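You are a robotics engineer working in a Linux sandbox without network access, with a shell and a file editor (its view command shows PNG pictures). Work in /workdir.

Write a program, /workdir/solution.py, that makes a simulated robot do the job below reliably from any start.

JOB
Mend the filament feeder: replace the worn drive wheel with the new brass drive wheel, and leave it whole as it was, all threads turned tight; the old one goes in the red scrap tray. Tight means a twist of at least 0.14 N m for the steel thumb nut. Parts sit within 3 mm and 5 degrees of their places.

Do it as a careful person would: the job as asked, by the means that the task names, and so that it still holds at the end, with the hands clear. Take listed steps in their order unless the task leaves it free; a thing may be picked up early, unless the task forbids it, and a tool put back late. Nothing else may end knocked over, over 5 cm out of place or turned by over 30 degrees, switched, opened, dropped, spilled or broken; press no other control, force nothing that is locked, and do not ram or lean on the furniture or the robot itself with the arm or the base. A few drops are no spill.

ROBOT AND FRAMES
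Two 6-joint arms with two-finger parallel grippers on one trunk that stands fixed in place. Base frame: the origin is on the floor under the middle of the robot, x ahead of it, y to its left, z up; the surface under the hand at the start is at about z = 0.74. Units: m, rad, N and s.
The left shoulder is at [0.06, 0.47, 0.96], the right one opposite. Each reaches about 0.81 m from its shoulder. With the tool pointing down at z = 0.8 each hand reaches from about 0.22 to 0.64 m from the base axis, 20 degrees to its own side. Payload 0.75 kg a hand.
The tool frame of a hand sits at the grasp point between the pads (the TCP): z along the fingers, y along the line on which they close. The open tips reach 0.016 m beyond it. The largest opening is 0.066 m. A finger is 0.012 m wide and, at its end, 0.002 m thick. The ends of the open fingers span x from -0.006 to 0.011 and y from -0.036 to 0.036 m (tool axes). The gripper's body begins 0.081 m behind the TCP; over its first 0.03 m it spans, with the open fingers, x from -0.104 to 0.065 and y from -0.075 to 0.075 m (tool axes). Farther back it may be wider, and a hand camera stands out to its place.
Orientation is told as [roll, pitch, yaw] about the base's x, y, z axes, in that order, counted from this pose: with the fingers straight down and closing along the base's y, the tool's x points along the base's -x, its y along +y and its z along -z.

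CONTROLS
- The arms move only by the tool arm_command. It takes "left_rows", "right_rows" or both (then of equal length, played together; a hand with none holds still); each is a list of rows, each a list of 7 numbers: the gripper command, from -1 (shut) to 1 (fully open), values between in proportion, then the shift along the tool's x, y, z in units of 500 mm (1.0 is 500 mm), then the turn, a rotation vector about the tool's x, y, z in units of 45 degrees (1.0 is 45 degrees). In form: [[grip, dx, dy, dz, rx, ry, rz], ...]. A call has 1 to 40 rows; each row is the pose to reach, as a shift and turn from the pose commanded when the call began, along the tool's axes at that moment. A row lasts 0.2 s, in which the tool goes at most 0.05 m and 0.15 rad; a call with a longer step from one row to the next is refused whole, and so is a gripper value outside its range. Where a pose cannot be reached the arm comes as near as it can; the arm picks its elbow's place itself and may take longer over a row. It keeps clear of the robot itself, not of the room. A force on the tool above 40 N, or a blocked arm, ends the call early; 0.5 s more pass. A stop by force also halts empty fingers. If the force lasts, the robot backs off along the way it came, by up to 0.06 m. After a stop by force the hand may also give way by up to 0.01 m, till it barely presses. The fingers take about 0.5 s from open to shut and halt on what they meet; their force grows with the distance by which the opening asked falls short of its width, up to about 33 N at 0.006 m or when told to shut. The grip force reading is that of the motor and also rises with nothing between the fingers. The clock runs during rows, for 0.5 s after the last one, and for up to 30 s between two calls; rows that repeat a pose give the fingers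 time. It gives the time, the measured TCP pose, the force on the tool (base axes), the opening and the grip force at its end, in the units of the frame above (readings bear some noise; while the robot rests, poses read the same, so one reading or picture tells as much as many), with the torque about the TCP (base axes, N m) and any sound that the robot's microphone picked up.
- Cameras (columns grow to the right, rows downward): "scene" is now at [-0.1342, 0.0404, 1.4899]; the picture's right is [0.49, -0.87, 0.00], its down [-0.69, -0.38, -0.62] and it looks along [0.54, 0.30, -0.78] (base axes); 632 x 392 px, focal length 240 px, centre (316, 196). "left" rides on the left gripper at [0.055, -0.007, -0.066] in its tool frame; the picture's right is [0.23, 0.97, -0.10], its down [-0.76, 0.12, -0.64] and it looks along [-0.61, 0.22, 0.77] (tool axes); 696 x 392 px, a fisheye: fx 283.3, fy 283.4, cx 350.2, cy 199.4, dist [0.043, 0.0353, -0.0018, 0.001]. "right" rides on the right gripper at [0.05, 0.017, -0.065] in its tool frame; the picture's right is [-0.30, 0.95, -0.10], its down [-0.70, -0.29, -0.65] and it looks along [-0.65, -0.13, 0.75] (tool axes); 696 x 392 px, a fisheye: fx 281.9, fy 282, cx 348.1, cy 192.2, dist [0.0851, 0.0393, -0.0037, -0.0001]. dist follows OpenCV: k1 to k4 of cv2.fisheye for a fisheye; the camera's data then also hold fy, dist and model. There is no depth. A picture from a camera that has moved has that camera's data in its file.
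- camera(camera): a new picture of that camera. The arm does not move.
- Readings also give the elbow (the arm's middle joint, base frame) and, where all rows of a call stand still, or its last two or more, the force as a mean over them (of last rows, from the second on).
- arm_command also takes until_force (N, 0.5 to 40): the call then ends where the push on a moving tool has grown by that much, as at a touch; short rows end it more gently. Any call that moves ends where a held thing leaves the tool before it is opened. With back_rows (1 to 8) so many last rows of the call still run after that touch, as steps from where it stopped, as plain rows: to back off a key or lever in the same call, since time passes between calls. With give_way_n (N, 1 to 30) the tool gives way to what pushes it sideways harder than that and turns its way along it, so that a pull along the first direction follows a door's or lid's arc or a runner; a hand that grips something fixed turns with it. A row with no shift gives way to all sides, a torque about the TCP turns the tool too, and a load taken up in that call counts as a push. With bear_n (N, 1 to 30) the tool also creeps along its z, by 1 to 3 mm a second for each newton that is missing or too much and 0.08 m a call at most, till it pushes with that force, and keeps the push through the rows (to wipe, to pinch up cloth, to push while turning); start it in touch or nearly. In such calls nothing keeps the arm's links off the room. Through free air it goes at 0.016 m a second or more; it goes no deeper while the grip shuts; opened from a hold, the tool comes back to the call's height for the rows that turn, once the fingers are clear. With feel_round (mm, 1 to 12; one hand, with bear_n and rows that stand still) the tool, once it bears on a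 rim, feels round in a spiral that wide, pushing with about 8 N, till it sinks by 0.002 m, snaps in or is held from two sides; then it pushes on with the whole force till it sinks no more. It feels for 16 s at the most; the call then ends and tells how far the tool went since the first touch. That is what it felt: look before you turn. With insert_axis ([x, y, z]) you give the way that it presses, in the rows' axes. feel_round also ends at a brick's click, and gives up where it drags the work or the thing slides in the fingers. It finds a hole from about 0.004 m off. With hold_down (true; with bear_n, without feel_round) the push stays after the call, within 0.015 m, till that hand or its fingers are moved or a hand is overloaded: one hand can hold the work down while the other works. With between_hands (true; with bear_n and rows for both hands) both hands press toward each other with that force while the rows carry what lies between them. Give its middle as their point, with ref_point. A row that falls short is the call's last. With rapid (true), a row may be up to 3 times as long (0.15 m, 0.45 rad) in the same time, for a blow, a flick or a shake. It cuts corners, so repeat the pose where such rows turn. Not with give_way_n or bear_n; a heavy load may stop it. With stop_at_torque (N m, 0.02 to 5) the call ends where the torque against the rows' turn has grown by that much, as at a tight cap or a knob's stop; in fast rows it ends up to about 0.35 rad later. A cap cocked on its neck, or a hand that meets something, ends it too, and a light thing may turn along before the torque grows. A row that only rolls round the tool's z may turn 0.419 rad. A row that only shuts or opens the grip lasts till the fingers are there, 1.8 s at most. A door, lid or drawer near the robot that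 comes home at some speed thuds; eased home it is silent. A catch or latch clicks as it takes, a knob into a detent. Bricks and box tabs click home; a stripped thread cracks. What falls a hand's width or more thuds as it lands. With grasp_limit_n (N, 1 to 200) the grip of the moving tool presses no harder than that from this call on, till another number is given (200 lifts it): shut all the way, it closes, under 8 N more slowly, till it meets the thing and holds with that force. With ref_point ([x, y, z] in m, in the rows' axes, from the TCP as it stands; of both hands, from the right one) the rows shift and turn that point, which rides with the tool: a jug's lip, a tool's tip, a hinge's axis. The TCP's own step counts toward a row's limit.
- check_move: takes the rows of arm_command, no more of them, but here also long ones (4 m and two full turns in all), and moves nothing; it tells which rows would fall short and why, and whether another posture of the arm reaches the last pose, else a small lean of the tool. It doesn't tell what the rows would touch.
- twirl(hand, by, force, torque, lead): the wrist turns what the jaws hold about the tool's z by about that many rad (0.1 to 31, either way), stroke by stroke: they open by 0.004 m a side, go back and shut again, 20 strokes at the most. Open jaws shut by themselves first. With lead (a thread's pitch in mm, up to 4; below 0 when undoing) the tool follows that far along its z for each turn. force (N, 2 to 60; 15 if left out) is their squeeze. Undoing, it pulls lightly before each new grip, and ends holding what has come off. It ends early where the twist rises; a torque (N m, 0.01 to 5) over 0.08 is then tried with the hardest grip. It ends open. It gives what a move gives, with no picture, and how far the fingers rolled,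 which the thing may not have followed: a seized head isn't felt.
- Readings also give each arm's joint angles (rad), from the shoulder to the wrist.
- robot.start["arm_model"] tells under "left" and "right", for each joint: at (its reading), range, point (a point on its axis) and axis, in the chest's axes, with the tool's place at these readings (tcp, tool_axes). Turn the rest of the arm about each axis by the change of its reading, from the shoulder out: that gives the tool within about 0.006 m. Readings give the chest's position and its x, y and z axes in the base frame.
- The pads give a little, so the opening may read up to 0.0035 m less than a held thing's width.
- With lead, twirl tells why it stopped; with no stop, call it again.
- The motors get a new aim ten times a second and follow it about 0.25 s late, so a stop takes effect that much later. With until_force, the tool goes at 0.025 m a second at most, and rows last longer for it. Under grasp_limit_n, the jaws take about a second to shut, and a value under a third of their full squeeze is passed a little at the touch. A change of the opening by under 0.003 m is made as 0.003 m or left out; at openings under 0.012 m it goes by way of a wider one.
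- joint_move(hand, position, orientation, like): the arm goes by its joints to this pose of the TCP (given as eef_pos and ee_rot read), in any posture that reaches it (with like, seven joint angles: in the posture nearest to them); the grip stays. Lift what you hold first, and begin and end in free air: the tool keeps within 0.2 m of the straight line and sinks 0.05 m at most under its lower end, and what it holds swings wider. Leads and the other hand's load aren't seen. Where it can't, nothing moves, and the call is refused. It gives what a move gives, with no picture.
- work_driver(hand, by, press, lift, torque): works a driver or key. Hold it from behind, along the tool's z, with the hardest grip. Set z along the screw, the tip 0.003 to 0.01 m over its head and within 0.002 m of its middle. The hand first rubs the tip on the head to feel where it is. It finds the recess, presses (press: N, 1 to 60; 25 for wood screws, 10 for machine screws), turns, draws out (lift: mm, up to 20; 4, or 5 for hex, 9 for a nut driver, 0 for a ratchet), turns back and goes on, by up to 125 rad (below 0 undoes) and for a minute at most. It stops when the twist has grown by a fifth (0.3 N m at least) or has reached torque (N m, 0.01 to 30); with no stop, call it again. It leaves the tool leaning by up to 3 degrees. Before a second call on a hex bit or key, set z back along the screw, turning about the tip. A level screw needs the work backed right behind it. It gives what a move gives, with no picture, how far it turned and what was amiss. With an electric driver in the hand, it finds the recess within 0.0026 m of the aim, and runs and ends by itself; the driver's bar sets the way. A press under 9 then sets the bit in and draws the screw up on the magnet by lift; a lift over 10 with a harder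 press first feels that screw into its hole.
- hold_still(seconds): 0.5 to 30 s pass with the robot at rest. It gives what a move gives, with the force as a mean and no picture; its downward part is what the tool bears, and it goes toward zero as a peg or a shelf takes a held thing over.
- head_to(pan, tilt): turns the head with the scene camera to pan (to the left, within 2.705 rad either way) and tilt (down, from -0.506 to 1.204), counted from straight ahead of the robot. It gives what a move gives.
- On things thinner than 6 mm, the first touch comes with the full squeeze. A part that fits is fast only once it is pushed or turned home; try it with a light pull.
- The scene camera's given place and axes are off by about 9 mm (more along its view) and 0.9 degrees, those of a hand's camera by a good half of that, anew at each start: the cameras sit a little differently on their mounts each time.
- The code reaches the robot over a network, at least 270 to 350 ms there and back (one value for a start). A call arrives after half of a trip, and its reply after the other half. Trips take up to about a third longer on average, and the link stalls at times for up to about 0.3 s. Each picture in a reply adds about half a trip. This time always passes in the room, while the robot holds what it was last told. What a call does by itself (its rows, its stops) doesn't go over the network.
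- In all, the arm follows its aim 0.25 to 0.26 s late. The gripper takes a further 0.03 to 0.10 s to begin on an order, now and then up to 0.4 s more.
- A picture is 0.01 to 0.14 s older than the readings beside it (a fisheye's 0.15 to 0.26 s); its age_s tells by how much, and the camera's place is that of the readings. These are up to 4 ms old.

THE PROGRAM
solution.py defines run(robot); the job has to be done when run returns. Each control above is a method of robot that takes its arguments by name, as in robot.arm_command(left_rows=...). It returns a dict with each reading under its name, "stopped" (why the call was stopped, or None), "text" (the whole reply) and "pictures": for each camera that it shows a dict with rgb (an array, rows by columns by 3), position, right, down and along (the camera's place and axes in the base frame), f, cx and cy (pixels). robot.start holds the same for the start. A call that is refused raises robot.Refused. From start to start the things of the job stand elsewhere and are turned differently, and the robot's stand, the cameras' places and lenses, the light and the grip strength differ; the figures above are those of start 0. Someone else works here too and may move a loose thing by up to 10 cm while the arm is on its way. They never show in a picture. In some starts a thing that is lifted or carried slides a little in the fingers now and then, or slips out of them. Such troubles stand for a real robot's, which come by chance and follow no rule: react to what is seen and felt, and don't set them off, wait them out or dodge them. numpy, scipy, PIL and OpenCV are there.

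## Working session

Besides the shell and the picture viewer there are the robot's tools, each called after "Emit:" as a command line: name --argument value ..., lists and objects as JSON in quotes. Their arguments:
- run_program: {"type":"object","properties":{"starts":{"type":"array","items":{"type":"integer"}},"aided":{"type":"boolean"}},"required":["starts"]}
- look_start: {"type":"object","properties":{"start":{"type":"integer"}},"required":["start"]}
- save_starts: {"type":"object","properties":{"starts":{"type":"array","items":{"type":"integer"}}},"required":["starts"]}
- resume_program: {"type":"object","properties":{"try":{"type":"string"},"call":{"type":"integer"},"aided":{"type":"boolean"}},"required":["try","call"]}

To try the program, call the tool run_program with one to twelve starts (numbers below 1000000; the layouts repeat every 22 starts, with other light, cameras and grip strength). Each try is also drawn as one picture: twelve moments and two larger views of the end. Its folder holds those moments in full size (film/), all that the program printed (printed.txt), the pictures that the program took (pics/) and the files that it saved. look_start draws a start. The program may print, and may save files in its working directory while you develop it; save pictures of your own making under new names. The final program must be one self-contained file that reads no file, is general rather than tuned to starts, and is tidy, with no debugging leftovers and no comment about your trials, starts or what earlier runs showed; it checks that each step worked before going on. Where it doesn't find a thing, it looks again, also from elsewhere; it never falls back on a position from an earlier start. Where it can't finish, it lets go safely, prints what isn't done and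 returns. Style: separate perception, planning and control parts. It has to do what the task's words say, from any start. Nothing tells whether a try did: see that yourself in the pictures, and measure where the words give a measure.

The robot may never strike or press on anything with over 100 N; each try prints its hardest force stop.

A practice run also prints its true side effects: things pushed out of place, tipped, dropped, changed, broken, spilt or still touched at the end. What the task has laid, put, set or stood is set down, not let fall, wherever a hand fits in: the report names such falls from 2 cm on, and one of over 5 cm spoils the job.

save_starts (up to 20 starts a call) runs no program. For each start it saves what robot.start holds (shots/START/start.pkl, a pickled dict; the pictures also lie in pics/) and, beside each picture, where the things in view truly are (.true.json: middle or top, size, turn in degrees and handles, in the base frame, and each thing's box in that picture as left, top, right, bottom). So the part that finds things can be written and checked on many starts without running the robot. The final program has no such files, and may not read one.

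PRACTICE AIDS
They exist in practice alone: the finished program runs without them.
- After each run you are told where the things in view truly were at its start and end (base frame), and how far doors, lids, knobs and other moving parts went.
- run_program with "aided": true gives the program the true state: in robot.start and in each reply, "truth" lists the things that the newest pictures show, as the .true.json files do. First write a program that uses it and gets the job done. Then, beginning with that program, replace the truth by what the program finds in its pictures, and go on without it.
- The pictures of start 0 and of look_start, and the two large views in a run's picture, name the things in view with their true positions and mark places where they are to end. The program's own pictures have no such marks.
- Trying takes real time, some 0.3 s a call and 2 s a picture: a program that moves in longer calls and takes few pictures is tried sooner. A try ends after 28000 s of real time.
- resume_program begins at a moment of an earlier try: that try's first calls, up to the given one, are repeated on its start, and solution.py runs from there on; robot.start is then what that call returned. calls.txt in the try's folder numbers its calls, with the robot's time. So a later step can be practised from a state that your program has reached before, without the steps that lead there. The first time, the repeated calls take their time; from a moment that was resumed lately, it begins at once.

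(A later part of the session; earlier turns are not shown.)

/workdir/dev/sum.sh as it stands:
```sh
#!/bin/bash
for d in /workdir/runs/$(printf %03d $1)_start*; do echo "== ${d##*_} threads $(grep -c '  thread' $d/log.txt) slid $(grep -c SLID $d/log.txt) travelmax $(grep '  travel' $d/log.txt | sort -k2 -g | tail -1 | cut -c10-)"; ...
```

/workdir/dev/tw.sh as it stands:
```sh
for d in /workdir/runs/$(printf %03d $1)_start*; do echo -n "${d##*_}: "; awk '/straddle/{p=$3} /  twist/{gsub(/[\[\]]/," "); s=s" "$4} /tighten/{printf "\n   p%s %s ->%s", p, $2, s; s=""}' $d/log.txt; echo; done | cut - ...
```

View /workdir/runs/034_start1003/film.png

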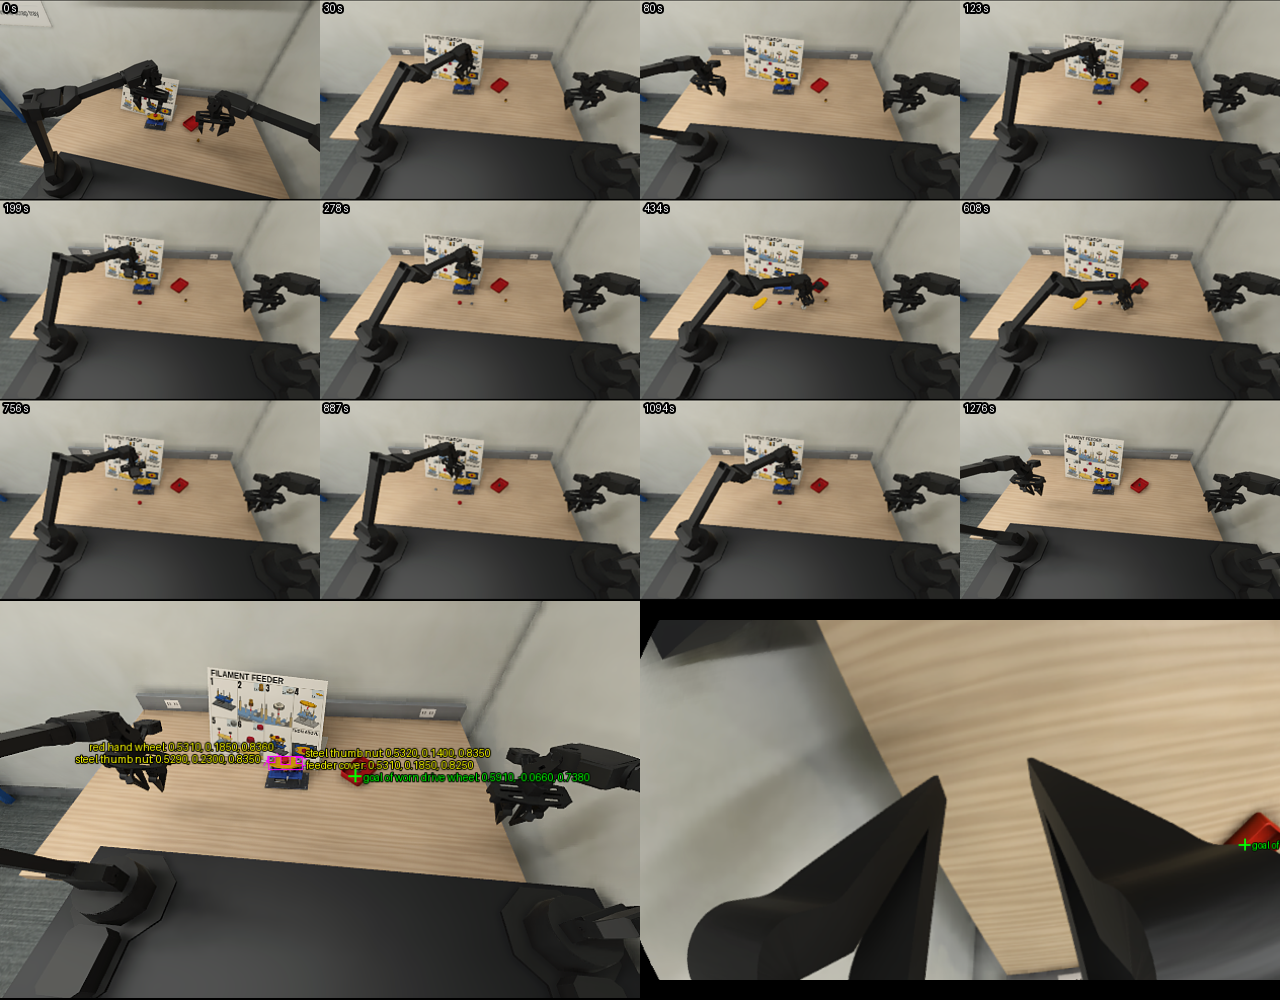

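Emit:
run_program --starts '[441,443,445,446,449,450,451,454,455,456,458,459]' --aided true

```text
start 441: the program ran to its end; ended at 1482 s after 651 calls; force stops 0; side effects: none; picture: runs/035_start441/film.png
truly, at the start (base frame, m): feeder cover middle [0.502, 0.141, 0.828], turned -88.0 degrees; steel thumb nut middle [0.501, 0.187, 0.839], turned -10.0 degrees; steel thumb nut middle [0.504, 0.095, 0.84], turned -89.0 degrees; red hand wheel middle [0.502, 0.141, 0.84], turned -88.0 degrees; scrap top [0.573, -0.032, 0.739], turned 72.0 degrees; red scrap tray middle [0.573, -0.032, 0.747], turned 72.0 degrees
truly, at the end (base frame, m): feeder cover middle [0.503, 0.14, 0.828], turned -88.0 degrees; steel thumb nut middle [0.501, 0.187, 0.839], turned 157.0 degrees; steel thumb nut middle [0.504, 0.094, 0.839], turned -125.0 degrees; red hand wheel middle [0.502, 0.141, 0.84], turned -88.0 degrees; worn drive wheel middle [0.569, -0.039, 0.749], turned -96.0 degrees; scrap top [0.573, -0.032, 0.739], turned 72.0 degrees
The feeder is whole again with the brass drive wheel, and the worn one is in the scrap tray.

start 443: the program ran to its end; ended at 1485 s after 719 calls; force stops 0; side effects: none; picture: runs/035_start443/film.png
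truly, at the start (base frame, m): brass drive wheel middle [0.562, -0.002, 0.751], turned -23.0 degrees; feeder cover middle [0.509, 0.107, 0.832], turned -95.0 degrees; steel thumb nut middle [0.513, 0.152, 0.843], turned -95.0 degrees; steel thumb nut middle [0.506, 0.061, 0.843], turned 171.0 degrees; red hand wheel middle [0.509, 0.107, 0.844], turned -95.0 degrees; scrap top [0.37, -0.046, 0.744], turned 14.0 degrees; red scrap tray middle [0.37, -0.046, 0.752], turned 14.0 degrees; leaflet middle [0.721, 0.072, 0.873], turned -99.0 degrees
truly, at the end (base frame, m): feeder cover middle [0.51, 0.106, 0.832], turned -95.0 degrees; steel thumb nut middle [0.513, 0.152, 0.843], turned 122.0 degrees; steel thumb nut middle [0.506, 0.061, 0.843], turned -99.0 degrees; red hand wheel middle [0.509, 0.107, 0.844], turned -95.0 degrees; worn drive wheel middle [0.372, -0.047, 0.754], turned -47.0 degrees; scrap top [0.37, -0.046, 0.744], turned 14.0 degrees; red scrap tray middle [0.37, -0.046, 0.752], turned 14.0 degrees
The feeder is whole again with the brass drive wheel, and the worn one is in the scrap tray.

start 445: the program ran to its end; ended at 1450 s after 679 calls; force stops 0; side effects: none; picture: runs/035_start445/film.png
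truly, at the start (base frame, m): brass drive wheel middle [0.609, 0.045, 0.754], turned 58.0 degrees; feeder cover middle [0.569, 0.22, 0.839], turned -84.0 degrees; steel thumb nut middle [0.565, 0.268, 0.85], turned 52.0 degrees; steel thumb nut middle [0.574, 0.173, 0.851], turned -35.0 degrees; red hand wheel middle [0.569, 0.22, 0.851], turned -84.0 degrees; scrap top [0.426, 0.185, 0.747], turned -51.0 degrees; red scrap tray middle [0.426, 0.185, 0.755], turned -51.0 degrees
truly, at the end (base frame, m): feeder cover middle [0.57, 0.22, 0.839], turned -84.0 degrees; steel thumb nut middle [0.565, 0.268, 0.85], turned -170.0 degrees; steel thumb nut middle [0.574, 0.173, 0.85], turned -47.0 degrees; red hand wheel middle [0.569, 0.22, 0.851], turned -88.0 degrees; worn drive wheel middle [0.428, 0.184, 0.758], turned -49.0 degrees; scrap top [0.426, 0.185, 0.747], turned -51.0 degrees; red scrap tray middle [0.426, 0.185, 0.755], turned -51.0 degrees
The feeder is whole again with the brass drive wheel, and the worn one is in the scrap tray.

start 446: the program ran to its end; ended at 1428 s after 663 calls; force stops 0; side effects: none; picture: runs/035_start446/film.png
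truly, at the start (base frame, m): brass drive wheel middle [0.435, 0.006, 0.743], turned -95.0 degrees; feeder cover middle [0.496, 0.095, 0.823], turned -84.0 degrees; steel thumb nut middle [0.492, 0.14, 0.834], turned 128.0 degrees; steel thumb nut middle [0.501, 0.05, 0.833], turned -84.0 degrees; red hand wheel middle [0.496, 0.095, 0.834], turned -84.0 degrees; scrap top [0.409, -0.256, 0.736], turned 69.0 degrees; red scrap tray middle [0.409, -0.256, 0.745], turned 69.0 degrees
truly, at the end (base frame, m): feeder cover middle [0.497, 0.095, 0.823], turned -85.0 degrees; steel thumb nut middle [0.492, 0.14, 0.833], turned -101.0 degrees; red hand wheel middle [0.496, 0.095, 0.834], turned -84.0 degrees; worn drive wheel middle [0.409, -0.258, 0.747], turned -128.0 degrees; scrap top [0.409, -0.256, 0.736], turned 69.0 degrees; red scrap tray middle [0.409, -0.256, 0.745], turned 69.0 degrees
The feeder is whole again with the brass drive wheel, and the worn one is in the scrap tray.

start 449: the program ran to its end; ended at 1839 s after 864 calls; force stops 0; side effects: none; picture: runs/035_start449/film.png
truly, at the start (base frame, m): brass drive wheel middle [0.43, 0.181, 0.744], turned -87.0 degrees; feeder cover middle [0.516, 0.094, 0.825], turned -89.0 degrees; steel thumb nut middle [0.515, 0.139, 0.835], turned -89.0 degrees; steel thumb nut middle [0.517, 0.049, 0.836], turned 89.0 degrees; red hand wheel middle [0.516, 0.094, 0.836], turned -89.0 degrees; scrap top [0.477, -0.214, 0.738], turned 51.0 degrees; red scrap tray middle [0.477, -0.214, 0.746], turned 51.0 degrees; leaflet middle [0.716, 0.051, 0.861], turned -100.0 degrees
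truly, at the end (base frame, m): brass drive wheel middle [0.516, 0.094, 0.795], turned -116.0 degrees; white gear middle [0.516, 0.094, 0.813], turned -89.0 degrees; feeder cover middle [0.516, 0.094, 0.825], turned -89.0 degrees; steel thumb nut middle [0.515, 0.139, 0.835], turned -120.0 degrees; steel thumb nut middle [0.517, 0.049, 0.835], turned -129.0 degrees; red hand wheel middle [0.516, 0.094, 0.836], turned -89.0 degrees; worn drive wheel middle [0.479, -0.217, 0.748], turned -82.0 degrees; scrap top [0.477, -0.214, 0.738], turned 51.0 degrees; red scrap tray middle [0.477, -0.214, 0.746], turned 51.0 degrees
The feeder is whole again with the brass drive wheel, and the worn one is in the scrap tray.

start 450: the program ran to its end; ended at 1473 s after 677 calls; force stops 0; side effects: none; picture: runs/035_start450/film.png
truly, at the start (base frame, m): brass drive wheel middle [0.44, -0.035, 0.755], turned -167.0 degrees; white gear middle [0.512, 0.121, 0.824], turned -86.0 degrees; feeder cover middle [0.512, 0.121, 0.837], turned -86.0 degrees; steel thumb nut middle [0.509, 0.166, 0.847], turned -86.0 degrees; steel thumb nut middle [0.515, 0.075, 0.847], turned 54.0 degrees; red hand wheel middle [0.512, 0.121, 0.848], turned -86.0 degrees; worn drive wheel middle [0.512, 0.121, 0.806], turned -86.0 degrees; scrap top [0.526, -0.087, 0.748], turned 84.0 degrees; red scrap tray middle [0.526, -0.087, 0.756], turned 84.0 degrees
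truly, at the end (base frame, m): feeder cover middle [0.513, 0.12, 0.837], turned -86.0 degrees; steel thumb nut middle [0.509, 0.166, 0.847], turned -133.0 degrees; steel thumb nut middle [0.515, 0.075, 0.847], turned -65.0 degrees; red hand wheel middle [0.512, 0.121, 0.848], turned -86.0 degrees; worn drive wheel middle [0.526, -0.085, 0.758], turned -97.0 degrees; scrap top [0.526, -0.087, 0.748], turned 84.0 degrees; red scrap tray middle [0.526, -0.087, 0.756], turned 84.0 degrees
The feeder is whole again with the brass drive wheel, and the worn one is in the scrap tray.

start 451: the program ran to its end; ended at 1434 s after 652 calls; force stops 0; side effects: none; picture: runs/035_start451/film.png
truly, at the start (base frame, m): brass drive wheel middle [0.373, -0.005, 0.745], turned 67.0 degrees; white gear middle [0.523, 0.136, 0.818], turned -90.0 degrees; feeder cover middle [0.523, 0.136, 0.831], turned -90.0 degrees; steel thumb nut middle [0.524, 0.183, 0.842], turned -90.0 degrees; steel thumb nut middle [0.523, 0.088, 0.842], turned 2.0 degrees; red hand wheel middle [0.523, 0.136, 0.843], turned -90.0 degrees; worn drive wheel middle [0.523, 0.136, 0.799], turned -90.0 degrees; scrap top [0.442, -0.11, 0.738], turned -152.0 degrees; red scrap tray middle [0.442, -0.11, 0.747], turned -152.0 degrees
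truly, at the end (base frame, m): brass drive wheel middle [0.523, 0.136, 0.799], turned 36.0 degrees; white gear middle [0.523, 0.136, 0.818], turned -90.0 degrees; feeder cover middle [0.523, 0.136, 0.831], turned -91.0 degrees; steel thumb nut middle [0.524, 0.183, 0.842], turned -103.0 degrees; steel thumb nut middle [0.523, 0.088, 0.842], turned -117.0 degrees; red hand wheel middle [0.523, 0.136, 0.843], turned -174.0 degrees; worn drive wheel middle [0.444, -0.109, 0.749], turned -92.0 degrees; scrap top [0.442, -0.11, 0.738], turned -152.0 degrees; red scrap tray middle [0.442, -0.11, 0.747], turned -152.0 degrees
The feeder is whole again with the brass drive wheel, and the worn one is in the scrap tray.

start 454: the program ran to its end; ended at 1333 s after 636 calls; force stops 0; side effects: none; picture: runs/035_start454/film.png
truly, at the start (base frame, m): brass drive wheel middle [0.394, -0.047, 0.744], turned 131.0 degrees; white gear middle [0.502, 0.095, 0.813], turned -91.0 degrees; feeder cover middle [0.502, 0.095, 0.825], turned -91.0 degrees; steel thumb nut middle [0.502, 0.14, 0.837], turned -52.0 degrees; steel thumb nut middle [0.501, 0.049, 0.837], turned 1.0 degrees; red hand wheel middle [0.502, 0.095, 0.837], turned -91.0 degrees; worn drive wheel middle [0.502, 0.095, 0.795], turned -91.0 degrees; scrap top [0.498, -0.124, 0.737], turned -100.0 degrees; red scrap tray middle [0.498, -0.124, 0.746], turned -100.0 degrees
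truly, at the end (base frame, m): brass drive wheel middle [0.502, 0.094, 0.795], turned -141.0 degrees; white gear middle [0.502, 0.094, 0.813], turned -106.0 degrees; feeder cover middle [0.502, 0.094, 0.825], turned -91.0 degrees; steel thumb nut middle [0.502, 0.14, 0.836], turned -77.0 degrees; steel thumb nut middle [0.501, 0.049, 0.836], turned -106.0 degrees; red hand wheel middle [0.502, 0.095, 0.837], turned -92.0 degrees; worn drive wheel middle [0.498, -0.125, 0.748], turned -97.0 degrees; scrap top [0.498, -0.124, 0.737], turned -100.0 degrees; red scrap tray middle [0.498, -0.124, 0.746], turned -100.0 degrees
The feeder is whole again with the brass drive wheel, and the worn one is in the scrap tray.

start 455: the program ran to its end; ended at 1750 s after 807 calls; force stops 0; side effects: none; picture: runs/035_start455/film.png
truly, at the start (base frame, m): brass drive wheel middle [0.352, -0.026, 0.758], turned 145.0 degrees; feeder cover middle [0.504, 0.128, 0.843], turned -95.0 degrees; steel thumb nut middle [0.507, 0.175, 0.854], turned -121.0 degrees; steel thumb nut middle [0.5, 0.081, 0.853], turned -95.0 degrees; red hand wheel middle [0.504, 0.128, 0.854], turned -95.0 degrees; worn drive wheel middle [0.504, 0.128, 0.811], turned -95.0 degrees; scrap top [0.503, -0.087, 0.751], turned 48.0 degrees; red scrap tray middle [0.503, -0.087, 0.759], turned 48.0 degrees
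truly, at the end (base frame, m): feeder cover middle [0.504, 0.128, 0.843], turned -95.0 degrees; steel thumb nut middle [0.507, 0.175, 0.853], turned -89.0 degrees; steel thumb nut middle [0.5, 0.081, 0.853], turned -90.0 degrees; red hand wheel middle [0.504, 0.128, 0.854], turned -95.0 degrees; worn drive wheel middle [0.504, -0.086, 0.762], turned -72.0 degrees; scrap top [0.503, -0.087, 0.751], turned 48.0 degrees; red scrap tray middle [0.503, -0.087, 0.759], turned 48.0 degrees
The feeder is whole again with the brass drive wheel, and the worn one is in the scrap tray.

start 456: the program ran to its end; ended at 1485 s after 675 calls; force stops 0; side effects: none; picture: runs/035_start456/film.png
truly, at the start (base frame, m): brass drive wheel middle [0.542, -0.093, 0.741], turned -88.0 degrees; feeder cover middle [0.554, 0.18, 0.825], turned -87.0 degrees; steel thumb nut middle [0.551, 0.227, 0.837], turned -94.0 degrees; steel thumb nut middle [0.556, 0.133, 0.836], turned -87.0 degrees; red hand wheel middle [0.554, 0.18, 0.837], turned -87.0 degrees; scrap top [0.461, -0.02, 0.734], turned -3.0 degrees; red scrap tray middle [0.461, -0.02, 0.743], turned -3.0 degrees
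truly, at the end (base frame, m): feeder cover middle [0.554, 0.179, 0.825], turned -87.0 degrees; steel thumb nut middle [0.551, 0.227, 0.836], turned -99.0 degrees; steel thumb nut middle [0.556, 0.133, 0.836], turned -126.0 degrees; red hand wheel middle [0.554, 0.18, 0.837], turned -87.0 degrees; worn drive wheel middle [0.462, -0.02, 0.745], turned -58.0 degrees; scrap top [0.461, -0.02, 0.734], turned -3.0 degrees
The feeder is whole again with the brass drive wheel, and the worn one is in the scrap tray.

start 458: the program ran to its end; ended at 1488 s after 704 calls; force stops 0; side effects: none; picture: runs/035_start458/film.png
truly, at the start (base frame, m): brass drive wheel middle [0.447, -0.236, 0.757], turned 35.0 degrees; white gear middle [0.542, 0.141, 0.825], turned -94.0 degrees; feeder cover middle [0.542, 0.141, 0.837], turned -94.0 degrees; steel thumb nut middle [0.545, 0.186, 0.847], turned 170.0 degrees; steel thumb nut middle [0.539, 0.097, 0.847], turned 57.0 degrees; red hand wheel middle [0.542, 0.141, 0.848], turned -94.0 degrees; worn drive wheel middle [0.542, 0.141, 0.807], turned -94.0 degrees; scrap top [0.46, -0.046, 0.751], turned -1.0 degrees; red scrap tray middle [0.46, -0.046, 0.759], turned -1.0 degrees
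truly, at the end (base frame, m): brass drive wheel middle [0.542, 0.141, 0.807], turned 47.0 degrees; white gear middle [0.542, 0.141, 0.825], turned -94.0 degrees; feeder cover middle [0.542, 0.141, 0.837], turned -94.0 degrees; steel thumb nut middle [0.545, 0.186, 0.847], turned 46.0 degrees; steel thumb nut middle [0.539, 0.097, 0.847], turned -85.0 degrees; red hand wheel middle [0.542, 0.141, 0.848], turned -94.0 degrees; worn drive wheel middle [0.46, -0.047, 0.761], turned -60.0 degrees; scrap top [0.46, -0.047, 0.751], turned -1.0 degrees; red scrap tray middle [0.46, -0.047, 0.759], turned -1.0 degrees
The feeder is whole again with the brass drive wheel, and the worn one is in the scrap tray.

start 459: the program ran to its end; ended at 1073 s after 536 calls; force stops 0; side effects: none; picture: runs/035_start459/film.png
truly, at the start (base frame, m): brass drive wheel middle [0.517, -0.158, 0.745], turned 3.0 degrees; white gear middle [0.488, 0.195, 0.814], turned -87.0 degrees; feeder cover middle [0.488, 0.195, 0.826], turned -87.0 degrees; steel thumb nut middle [0.485, 0.24, 0.836], turned -87.0 degrees; steel thumb nut middle [0.49, 0.15, 0.836], turned -87.0 degrees; red hand wheel middle [0.488, 0.195, 0.838], turned -87.0 degrees; worn drive wheel middle [0.488, 0.195, 0.796], turned -87.0 degrees; scrap top [0.435, 0.042, 0.739], turned -172.0 degrees; red scrap tray middle [0.435, 0.042, 0.747], turned -172.0 degrees; leaflet middle [0.714, 0.094, 0.87], turned -79.0 degrees
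truly, at the end (base frame, m): feeder cover middle [0.488, 0.194, 0.826], turned 93.0 degrees; steel thumb nut middle [0.485, 0.24, 0.836], turned 61.0 degrees; steel thumb nut middle [0.49, 0.15, 0.836], turned 41.0 degrees; red hand wheel middle [0.488, 0.195, 0.838], turned -87.0 degrees; worn drive wheel middle [0.437, 0.043, 0.749], turned -52.0 degrees; scrap top [0.435, 0.042, 0.739], turned -172.0 degrees
The feeder is whole again with the brass drive wheel, and the worn one is in the scrap tray.
```

```bash
cd /workdir && dev/sum.sh 35; for r in 035; do cat runs/${r}_start*/log.txt | grep '  thread' | tr -d '(),[]' | awk -v r=$r '{k=$2" "$3; n[k]++; if($6<-2.3) s[k]++} END{for(k in n) printf "%s: (%s) %d/%d  ", r,k,s[k],n[k]; print ""}'; done
```

```text
== start441 threads 6 slid 0 travelmax 5.5
== start443 threads 6 slid 0 travelmax 6.0
== start445 threads 7 slid 0 travelmax 4.7
    lay_aside['cover']call  row 13 the held thing left the tool call 224 
== start446 threads 8 slid 0 travelmax 4.3
== start449 threads 6 slid 0 travelmax 6.1
== start450 threads 6 slid 0 travelmax 5.5
== start451 threads 6 slid 0 travelmax 4.5
== start454 threads 8 slid 0 travelmax 8.7
== start455 threads 7 slid 0 travelmax 10.0
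== start456 threads 6 slid 0 travelmax 7.0
== start458 threads 8 slid 0 travelmax 5.9
== start459 threads 7 slid 0 travelmax 6.5
    lay_aside['cover']call  row 9 the held thing left the tool call 167 
035: (-1 0) 69/78  035: (-2 0) 3/3  
```

```bash
cd /workdir && ls && ls src dev && wc -l src/* && cat final.sh mk.sh && dev/tw.sh 35
```

```text
__pycache__
dev
final.sh
final_v1.py
mk.sh
pics
runs
shots
solution.py
src
start0
tab.py
dev:
all.py
ba1.py
ba2.py
balib.py
base.py
cam0.py
cover.py
crop.py
ctx.sh
e1.py
e10.py
e11.py
e12.py
e13.py
e14.py
e15.py
e16.py
e17.py
e18.py
e19.py
e2.py
e3.py
e4.py
e5.py
e6.py
e7.py
e8.py
e9.py
ed.py
err1.py
fitfinger.py
fitparts.py
gave.py
gmap.py
grid.py
lib.py
lint.py
mktruth.py
mont.py
nutyaw.py
old_arm.py
ops.py
plot.py
pm.py
rng.sh
show.py
slips.py
stopaim.py
sum.sh
tab2.py
tf.sh
tfind.py
tfind2.py
thold.py
thover.py
tr.py
truth.json
ttray.py
tw.sh
util.py
vfind.py

src:
10_geometry.py
15_models.py
20_vision.py
30_finders.py
40_calibration.py
50_bench.py
60_arm.py
70_hand.py
75_fitter.py
80_job.py
   177 src/10_geometry.py
   137 src/15_models.py
   218 src/20_vision.py
   318 src/30_finders.py
    83 src/40_calibration.py
   349 src/50_bench.py
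   204 src/60_arm.py
   214 src/70_hand.py
   220 src/75_fitter.py
   340 src/80_job.py
  2260 total
#!/bin/bash
# final build: no logging
cd /workdir; cat src/[0-9]*.py | grep -v '  #dev$' > solution.py; python -m py_compile solution.py && python dev/lint.py solution.py
#!/bin/bash
# usage: mk.sh [extra.py]   development build with logging
cd /workdir; cat src/[0-9]*.py dev/lib.py "$@" > solution.py; python -m py_compile solution.py
start441: 
   p0.00 0.23 -> 0.27 0.28 0.21 0.19 0.16
   p0.15 0.18 -> 0.23 0.21 0.2 0.25 0.21 0.18 0.16 0.12
   p0.15 0.22 -> 0.15 0.16 0.17 0.12 0.15 0.13 0.15 0.28 0.26 0.27 0.27
start443: 
   p0.00 0.18 -> 0.24 0.22 0.18 0.17 0.14 0.19 0.12
   p0.00 0.18 -> 0.19 0.17 0.14 0.03
   p0.00 0.30 -> 0.35 0.34
   p0.22 0.16 -> 0.2 0.21 0.21 0.15 0.18 0.12 0.14 0.17 0.15 0.15 0.22
   p0.22 0.23 -> 0.13 0.17 0.09 0.11 0.1 0.19 0.13 0.22 0.24 0.31 0.22
start445: 
   p0.00 0.30 -> 0.36 0.35
   p0.22 0.25 -> 0.13 0.14 0.14 0.17 0.24 0.24 0.25 0.29 0.31 0.29 0.31
start446: 
   p0.00 0.26 -> 0.26 0.31 0.31 0.29 0.3 0.31 0.29 0.2
   p0.38 0.26 -> 0.18 0.21 0.24 0.23 0.24 0.23 0.26 0.28 0.27 0.34 0.26
start449: 
   p0.00 0.12 -> 0.17 0.17 0.18 0.15 0.08 0.17 0.13 0.12 0.07
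   p0.00 0.22 -> 0.15 0.13 0.13 0.07 0.12 0.14 0.2 0.25 0.28 0.24 0.27
   p0.38 0.09 -> 0.09 0.12 0.09 0.1 0.11 0.09 0.1 0.1 0.11 0.15 0.13
   p0.38 0.17 -> 0.28 0.16 0.2 0.22 0.17 0.13 0.2 0.19 0.18 0.2 0.15
   p0.38 0.17 -> 0.21 0.14 0.19 0.19 0.18 0.12 0.13 0.12 0.09
   p0.38 0.17 -> 0.07 0.08 0.1 0.11 0.13 0.2 0.2 0.18 0.17 0.14 0.18
   p0.38 0.14 -> 0.1 0.13 0.13 0.11 0.11 0.18 0.15 0.12 0.12 0.23 0.16
   p0.38 0.21 -> 0.15 0.16 0.22 0.2 0.22 0.27 0.22 0.31 0.16
start450: 
   p0.00 0.28 -> 0.11 0.16 0.26 0.28 0.38
   p0.30 0.19 -> 0.2 0.1 0.13 0.11 0.15 0.15 0.19 0.24 0.19 0.19 0.29
   p0.30 0.24 -> 0.12 0.08 0.14 0.23 0.21 0.25 0.25 0.31 0.22 0.29 0.28
start451: 
   p0.00 0.30 -> 0.14 0.12 0.19 0.25 0.3 0.3 0.39
   p0.22 0.29 -> 0.19 0.17 0.11 0.1 0.14 0.24 0.27 0.23 0.32 0.3 0.37
start454: 
   p0.00 0.26 -> 0.27 0.3 0.31 0.31 0.3 0.32 0.26 0.31 0.28 0.29 0.24
   p0.30 0.26 -> 0.27 0.3 0.27 0.3 0.31 0.29 0.23 0.24 0.23 0.19
start455: 
   p0.00 0.25 -> 0.28 0.31 0.27 0.22 0.2 0.22 0.19
   p0.15 0.24 -> 0.04 0.13 0.19 0.21 0.2 0.26 0.23 0.23 0.23 0.27 0.31
start456: 
   p0.00 0.25 -> 0.17 0.22 0.23 0.29 0.31 0.27 0.18
   p0.22 0.25 -> 0.22 0.27 0.26 0.31 0.29 0.23 0.24 0.2 0.19
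start458: 
   p0.00 0.21 -> 0.23 0.15 0.23 0.25 0.26 0.13
   p0.00 0.22 -> 0.24 0.26 0.25 0.24 0.26 0.27 0.27 0.27 0.23 0.16
   p0.30 0.20 -> 0.05 0.08 0.14 0.14 0.2 0.25 0.23 0.24 0.25 0.25 0.23
   p0.30 0.20 -> 0.09 0.15 0.18 0.16 0.19 0.3 0.21 0.25 0.25 0.2 0.22
   p0.30 0.20 -> 0.24 0.22 0.21 0.18 0.15 0.13 0.09
start459: 
   p0.00 0.20 -> 0.26 0.24 0.25 0.23 0.2 0.2 0.18 0.2 0.14
   p0.00 0.20 -> 0.22 0.19 0.17 0.18 0.18 0.1
   p0.00 0.30 -> 0.24 0.26 0.26 0.25 0.35 0.36
   p0.00 0.28 -> 0.19 0.13 0.14 0.12 0.23 0.29 0.33 0.32 0.34
```

```bash
cd /workdir && cat src/8*
```

```text
# ======================================================================================
# The job.
# ======================================================================================

class Job:
    ATTEMPTS = 8
    GAZES = ((0.08, 0.9), (0.5, 0.85), (-0.35, 0.85))
    NEAR_VIEWS = ((0.0, 30, 175), (0.0, 0, 80), (1.8, 0, 80), (-1.8, 0, 80), (-0.8, 120, 80), (0.8, 110, 80))
    FAR_VIEWS = ((0.0, 220, 110), (-0.45, 190, 110), (0.0, 130, 110))

    def __init__(self, robot):
        self.robot, self.bench = robot, Bench()
        self.hands = [Hand(robot, side, self.bench) for side in ("left", "right")]
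        self.active = self.fitter = self.gaze = self.trouble = None
        self.head_error = np.eye(4)

    def overview(self, gaze=GAZES[0], screens=()):
        if gaze != self.gaze:
            self.robot.head_to(pan=gaze[0], tilt=gaze[1])
            self.gaze = gaze
        reply = self.robot.camera(camera="scene")
        view = View(reply["pictures"]["scene"], None, self.bench.table)
        looked(self, reply, None)  #dev
        return View(reply["pictures"]["scene"], view.pose @ self.head_error, self.bench.table, screens)

    def look_around(self, find):
        """Turns the head until something is found. Gives the last view, and what was found or None."""
        self.use(None)
        for gaze in self.GAZES:
            view = self.overview(gaze)
            found = find(view)
            if found is not None:
                break
        return view, found

    def use(self, hand):
        """Gives the table over to one hand, or to none; the other waits at home."""
        if self.active not in (None, hand):
            self.active.travel(self.active.home)
        self.active = hand
        if hand and hand.side not in self.bench.site.sightings:
            self.calibrate(hand)
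        return hand

    def calibrate(self, hand):
        """Shows the feeder to a hand from several sides. The first hand to do so also measures it."""
        site, first = self.bench.site, hand is self.fitter.hand
        views = self.NEAR_VIEWS if first else self.FAR_VIEWS
        for turn, back, height in views:
            target = transform(site.pose, site.scale * Site.PIVOT)
            tool = viewpoint(hand.arm, target, heading_of(target - hand.arm.shoulder) + turn, back, height)
            if tool is None or min(hand.room(hand.arm.gap).at(tool)) < 8:
                log('  skipped view', turn, back, height, tool is None)  #dev
                continue
            hand.travel(tool)
            view, guesses = hand.look(), [site.pose]
            if first and hand.side not in site.sightings:
                guesses.append(turned(site.pose, np.pi * UP, target))
            fits = [hand.fit_feeder(view, guess, 10.0, 0.06, reach) for guess in guesses for reach in (50, 12)]
            fits = [hand.fit_feeder(view, fit.placed, 10.0, 0.06, 8) for fit in fits]
            log('  view', [(round(f.support, 2), f.count) for f in fits])  #dev
            fit = max(fits, key=lambda fit: fit.support)
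            if fit.support > 0.6 and fit.count > 40:
                site.add(fit, hand.arm, hand.mount, fixed=not first)
        if len(site.sightings.get(hand.side, ())) < len(views) / 2:
            site.sightings.pop(hand.side, None)
            raise Mishap(f"the {hand.side} hand's camera did not make out the feeder")

    def survey(self):
        """Finds the feeder, the leaflet, the tray and the free room on the table."""
        bench = self.bench
        leaflet_view, bench.leaflet = self.look_around(find_leaflet)
        view, rough = self.look_around(lambda view: find_feeder(view, bench.scale))
        if rough is None:
            raise Mishap("the feeder is not to be seen")
        bench.site, bench.tray = Site(rough), find_tray(view)
        self.fitter = Fitter(min(self.hands, key=lambda hand: level_distance(hand.arm.shoulder, rough[:3, 3])))
        self.use(self.fitter.hand)
        view.table = leaflet_view.table = bench.table
        better = find_feeder(view, bench.scale)
        seen, true = (transform(inverse(view.pose) @ pose, 100 * UP)
                      for pose in (rough if better is None else better, bench.site.pose))
        self.head_error = self.head_error @ pose_of(axes=rotation(turn_between(seen, true)))
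        view.pose, leaflet_view.pose = view.told_pose @ self.head_error, leaflet_view.told_pose @ self.head_error
        bench.leaflet = find_leaflet(leaflet_view) or bench.leaflet
        bench.tray, bench.room = find_tray(view), free_room(view)

    def look_at(self, point, part, height):
        """A view of a point from above, and the hand that took it; the fitter's hand goes first."""
        for hand in sorted(self.hands, key=lambda hand: max(level_distance(hand.arm.shoulder, point), 570)
                           - 40 * (hand is self.fitter.hand)):
            if hand.vantage(point, height) is not None:
                self.use(hand).arm.grip(WIDEST)
                tool = hand.vantage(point, height)
                if tool is not None:
                    hand.travel(tool)
                    return hand, hand.look(part)
        return None, None

    def wide_views(self, part):
        """Views in which a lost part may show, the likeliest first."""
        bench, feeder = self.bench, self.bench.site.pose[:3, 3]
        if part.pose is not None:
            yield self.look_at(np.r_[part.pose[:2, 3], bench.table], part, 190)[1]
        self.use(None)
        yield self.overview(self.GAZES[0], bench.things(part))
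        for offset in [(52, 25, 0), (52, -25, 0)] + [95 * direction(heading) for heading in HEADINGS[::4]]:
            yield self.look_at(feeder + offset, part, 130)[1]
        for gaze in self.GAZES[1:]:
            self.use(None)
            yield self.overview(gaze, bench.things(part))
        for point in sorted(Grid(feeder[:2], (120, 480), 240).points(bench.table).reshape(-1, 3),
                            key=lambda point: level_distance(point, feeder)):
            yield self.look_at(point, part, 190)[1]

    def search(self, part):
        """Looks for a lost part, and takes a close look at whatever might be it."""
        last = (self.bench.site.pose if part.pose is None else part.pose)[:3, 3]
        if part.pose is not None and level_distance(last, self.bench.seat_of(part)[:3, 3]) < 12:
            if self.use(self.fitter.hand) and self.fitter.inspect(part):
                return
        tried = []
        for view in filter(None, self.wide_views(part)):
            points = [place[:3, 3] for place in spot_parts(view, part.kind, self.bench.scale)]
            points = [point for point in points if all(level_distance(point, other) > 15 for other in tried)]
            log('  maybe', np.round(points).tolist())  #dev
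            for point in sorted(points, key=lambda point: level_distance(point, last) + 3 * point[2])[:4]:
                tried.append(point)
                hand, close = self.look_at(point, part, 70)
                if hand and hand.spot(part, close, point):
                    return
        raise Mishap(f"the {part.kind.name} is nowhere to be seen")

    def rests_for(self, part, tilt, hand, holds):
        """Poses on free spots from which a hand can take a part again in one of the holds."""
        for spot in self.bench.free_spots(part):
            if 300 < level_distance(spot, hand.arm.shoulder) < 550:
                pose = pose_of(spot) @ part.kind.resting(tilt, self.bench.scale)
                grasp = hand.grasp_at(part, pose, holds, spin_freely=True)
                if grasp:
                    yield grasp.tool @ grasp.hold

    def empty_hand(self):
        """Sets down what the working hand holds."""
        hand = self.active
        if hand and hand.held:
            hand.park(self.rests_for(hand.held, hand.held.tilt, hand, [hand.hold]))

    def handiest(self, part, pose, lift=Hand.HOVER):
        """The hand that gets at a part in a pose most easily, and its grasp; both are None if no hand does."""
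        for holds in (None, awkward_holds(part.kind, self.bench.scale, part.kind.nearest_tilt(pose))):
            options = [(hand, hand.grasp_at(part, pose, holds, lift)) for hand in self.hands]
            options = [(hand, grasp) for hand, grasp in options if grasp]
            if options:
                return min(options, key=lambda option: option[1].cost + 3 * (option[0] is not self.fitter.hand))
        return None, None

    def rake_for(self, part):
        """A hand that can slide a part out into the open, with its first pose and its shift; else None."""
        bench = self.bench
        shifts = ways_out(bench.things(part), bench.table, part.kind, bench.scale, part.pose)
        for hand in sorted(self.hands, key=lambda hand: level_distance(hand.arm.shoulder, part.pose[:3, 3])):
            rake = plan_rake(hand.arm, hand.room(0.0, part), part.kind, bench.scale, part.pose, shifts)
            if rake:
                return (hand, *rake)
        return None

    def take_anyhow(self, part):
        """Takes a loose part with whichever hand gets at it. If it cannot be gripped, slides it into the open."""
        hand, grasp = self.handiest(part, part.pose)
        rake = (hand is None or part.misses >= 2) and self.rake_for(part)
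        if rake:
            part.misses = 0
            self.use(rake[0]).rake(part, *rake[1:])
        elif hand:
            self.use(hand).pick(part, grasp)
        else:
            part.place = "lost"
            raise Mishap(f"no hand gets at the {part.kind.name}")

    def fetch(self, part, hand, wanted, lift):
        """Gets a part into a hand about as the grasp wanted at its goal has it. Gives the grasp to leave it there.

        A part that the hand cannot take that way is first moved to a free spot, by either hand. One that
        has fallen over is tipped up: taken with the hand leaning one way and set down with it leaning the other.
        """
        goal = wanted.tool @ wanted.hold
        for _ in range(16):
            if part.place == "lost":
                self.search(part)
            if part.place == "feeder":
                raise Mishap(f"the {part.kind.name} has fallen onto its pin")
            grasp = hand.held is part and hand.grasp_at(part, goal, [hand.hold], lift)
            if grasp and grasp.cost < wanted.cost + 6:
                return grasp
            tilt = part.tilt
            lean = min(max(PITCHES), tilt / 2) if abs(tilt - tilt_of(goal)) > 0.3 else 0.0
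            holds = holds_for(part.kind, self.bench.scale, tilt, [-lean]) if lean else [wanted.hold]
            log('  fetch', part.place, 'tilt %.2f lean %.2f' % (tilt, lean))  #dev
            if part.place == "hand":
                self.active.park(self.rests_for(part, tilt, hand, holds))
                continue
            grasp = hand.grasp_at(part, part.pose, holds)
            if grasp is None or part.misses >= 2:
                self.take_anyhow(part)
            elif self.use(hand).pick(part, grasp) and lean:
                hand.park(self.rests_for(part, tilt - 2 * lean, hand, [hand.hold]))
        raise Mishap(f"the {part.kind.name} could not be taken the right way")

    def remove(self, part):
        if part.place == "lost":
            self.search(part)
        if part.place == "feeder":
            self.use(self.fitter.hand)
            if part.kind is NUT:
                self.fitter.unscrew(part)
            else:
                self.fitter.take_off(part)

    def lay_aside(self, part):
        """Takes a part off the feeder and sets it down on the table."""
        self.remove(part)
        if part.place == "loose" and part.pose[2, 3] > self.bench.table + 40:
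            self.take_anyhow(part)
            if part.place != "hand":
                raise Mishap(f"the {part.kind.name} has fallen onto the feeder")
        self.empty_hand()

    def scrap(self, part):
        """Takes a part off the feeder and sets it down in the tray."""
        bench = self.bench
        self.remove(part)
        bench.tray = bench.tray or self.look_around(find_tray)[1]
        if bench.tray is None:
            raise Mishap("the scrap tray is not to be seen")
        if part.place == "loose" and bench.tray.holds(part.pose[:3, 3]):
            if not part.fell or not any(hand.grasp_at(part, part.pose) for hand in self.hands):
                return
        stand = bench.tray.pose
        goal = raised(stand, Tray.FLOOR) @ part.kind.resting(part.tilt, bench.scale)
        hand, grasp = self.handiest(part, goal, 45)
        if hand is None:
            raise Mishap("no hand reaches into the scrap tray")
        grasp = self.fetch(part, hand, grasp, 45)
        hand.travel(raised(grasp.tool, 45))
        view = hand.look(part)
        hand.see_hold(view)
        bench.tray = refit_tray(view, bench.tray)
        if bench.tray is None or level_distance(bench.tray.pose[:3, 3], stand[:3, 3]) > 30:
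            raise Mishap("the scrap tray is no longer where it stood")
        hand.set_down(shifted(grasp.tool @ grasp.hold, bench.tray.pose[:3, 3] - stand[:3, 3]))
        view = hand.look(part)
        found, bench.tray = hand.spot(part, view, part.pose[:3, 3]), refit_tray(view, bench.tray)
        if not (found and bench.tray and bench.tray.holds(part.pose[:3, 3])):
            raise Mishap(f"the {part.kind.name} is not to be seen in the tray")

    def install(self, part):
        """Puts a part on its pin, makes it fast and checks that it sits down on its seat."""
        fitter = self.fitter
        if part.place == "lost":
            self.search(part)
        if part.place != "feeder":
            fitter.arm.heard = ""
            self.fetch(part, fitter.hand, fitter.grasp_for(part), fitter.headroom(part))
            if not fitter.put_on(part):
                self.empty_hand()
                raise Mishap(f"the {part.kind.name} does not go onto its pin")
        if part.kind is NUT:
            fitter.screw_down(part)
        if part.kind is KNOB:
            fitter.press_home(part)
        fitter.hover_over(part)
        if part.rise > 3.5:
            self.remove(part)
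            raise Mishap(f"the {part.kind.name} did not sit down on its seat")
        part.rise = 0.0

    def recover(self):
        """After a mishap, brings the working hand back into free air."""
        hand = self.active
        if hand is None:
            return
        if hand.held and hand.arm.is_shut:
            hand.held.pose = pose_of(np.r_[(hand.arm.pose @ hand.hold)[:2, 3], self.bench.table])
            hand.held.place, hand.held.fell, hand.held = "lost", True, None
        hand.arm.relax()
        if not hand.held:
            hand.arm.grip(min(WIDEST, max(hand.arm.opening, hand.arm.gap + 12)))
        rise = self.bench.table + self.bench.scale * PIN_TOP + 45 - hand.arm.pose[2, 3]
        if rise > 0:
            hand.rise_by(min(rise, 70))

    def attempt(self, step, *parts):
        """Does a step, and after a mishap takes it up again from what is then seen. Tells whether it got done."""
        for _ in range(self.ATTEMPTS):
            try:
                log('STEP', step.__name__, [p.kind.name for p in parts], 'call', CALLS[0])  #dev
                step(*parts)
                return True
            except (Mishap, ValueError) as mishap:
                log('MISHAP', mishap, 'call', CALLS[0], __import__('traceback').format_exc() * isinstance(mishap, ValueError))  #dev
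                self.trouble = mishap
                with suppress(Mishap):
                    self.recover()
        return False

    def get_ready(self):
        for hand in self.hands:
            hand.arm.jump(hand.arm.joints_for(hand.home))
            hand.see_fingers()

    def stand_clear(self):
        self.empty_hand()
        self.use(None)

    def steps(self):
        bench = self.bench
        steps = [("get the hands ready", self.get_ready), ("find the feeder", self.survey),
                 ("find the brass drive wheel", self.search, bench.new)]
        steps += [(f"take off the {part.kind.name}", self.lay_aside, part)
                  for part in (bench.knob, *bench.nuts, bench.cover, bench.gear)]
        steps += [("put the worn drive wheel in the scrap tray", self.scrap, bench.worn)]
        return steps + [(f"fit the {part.kind.name}", self.install, part)
                        for part in (bench.new, bench.gear, bench.cover, *bench.nuts, bench.knob)]

    def run(self):
        steps = self.steps()
        while steps and self.attempt(*steps[0][1:]):
            steps.pop(0)
        if steps:
            print(f"Stopped because {self.trouble}. Not done: {'; '.join(step[0] for step in steps)}.")
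        else:
            print("The feeder is whole again with the brass drive wheel, and the worn one is in the scrap tray.")
        self.attempt(self.stand_clear)


def run(robot):
    Job(robot).run()
```

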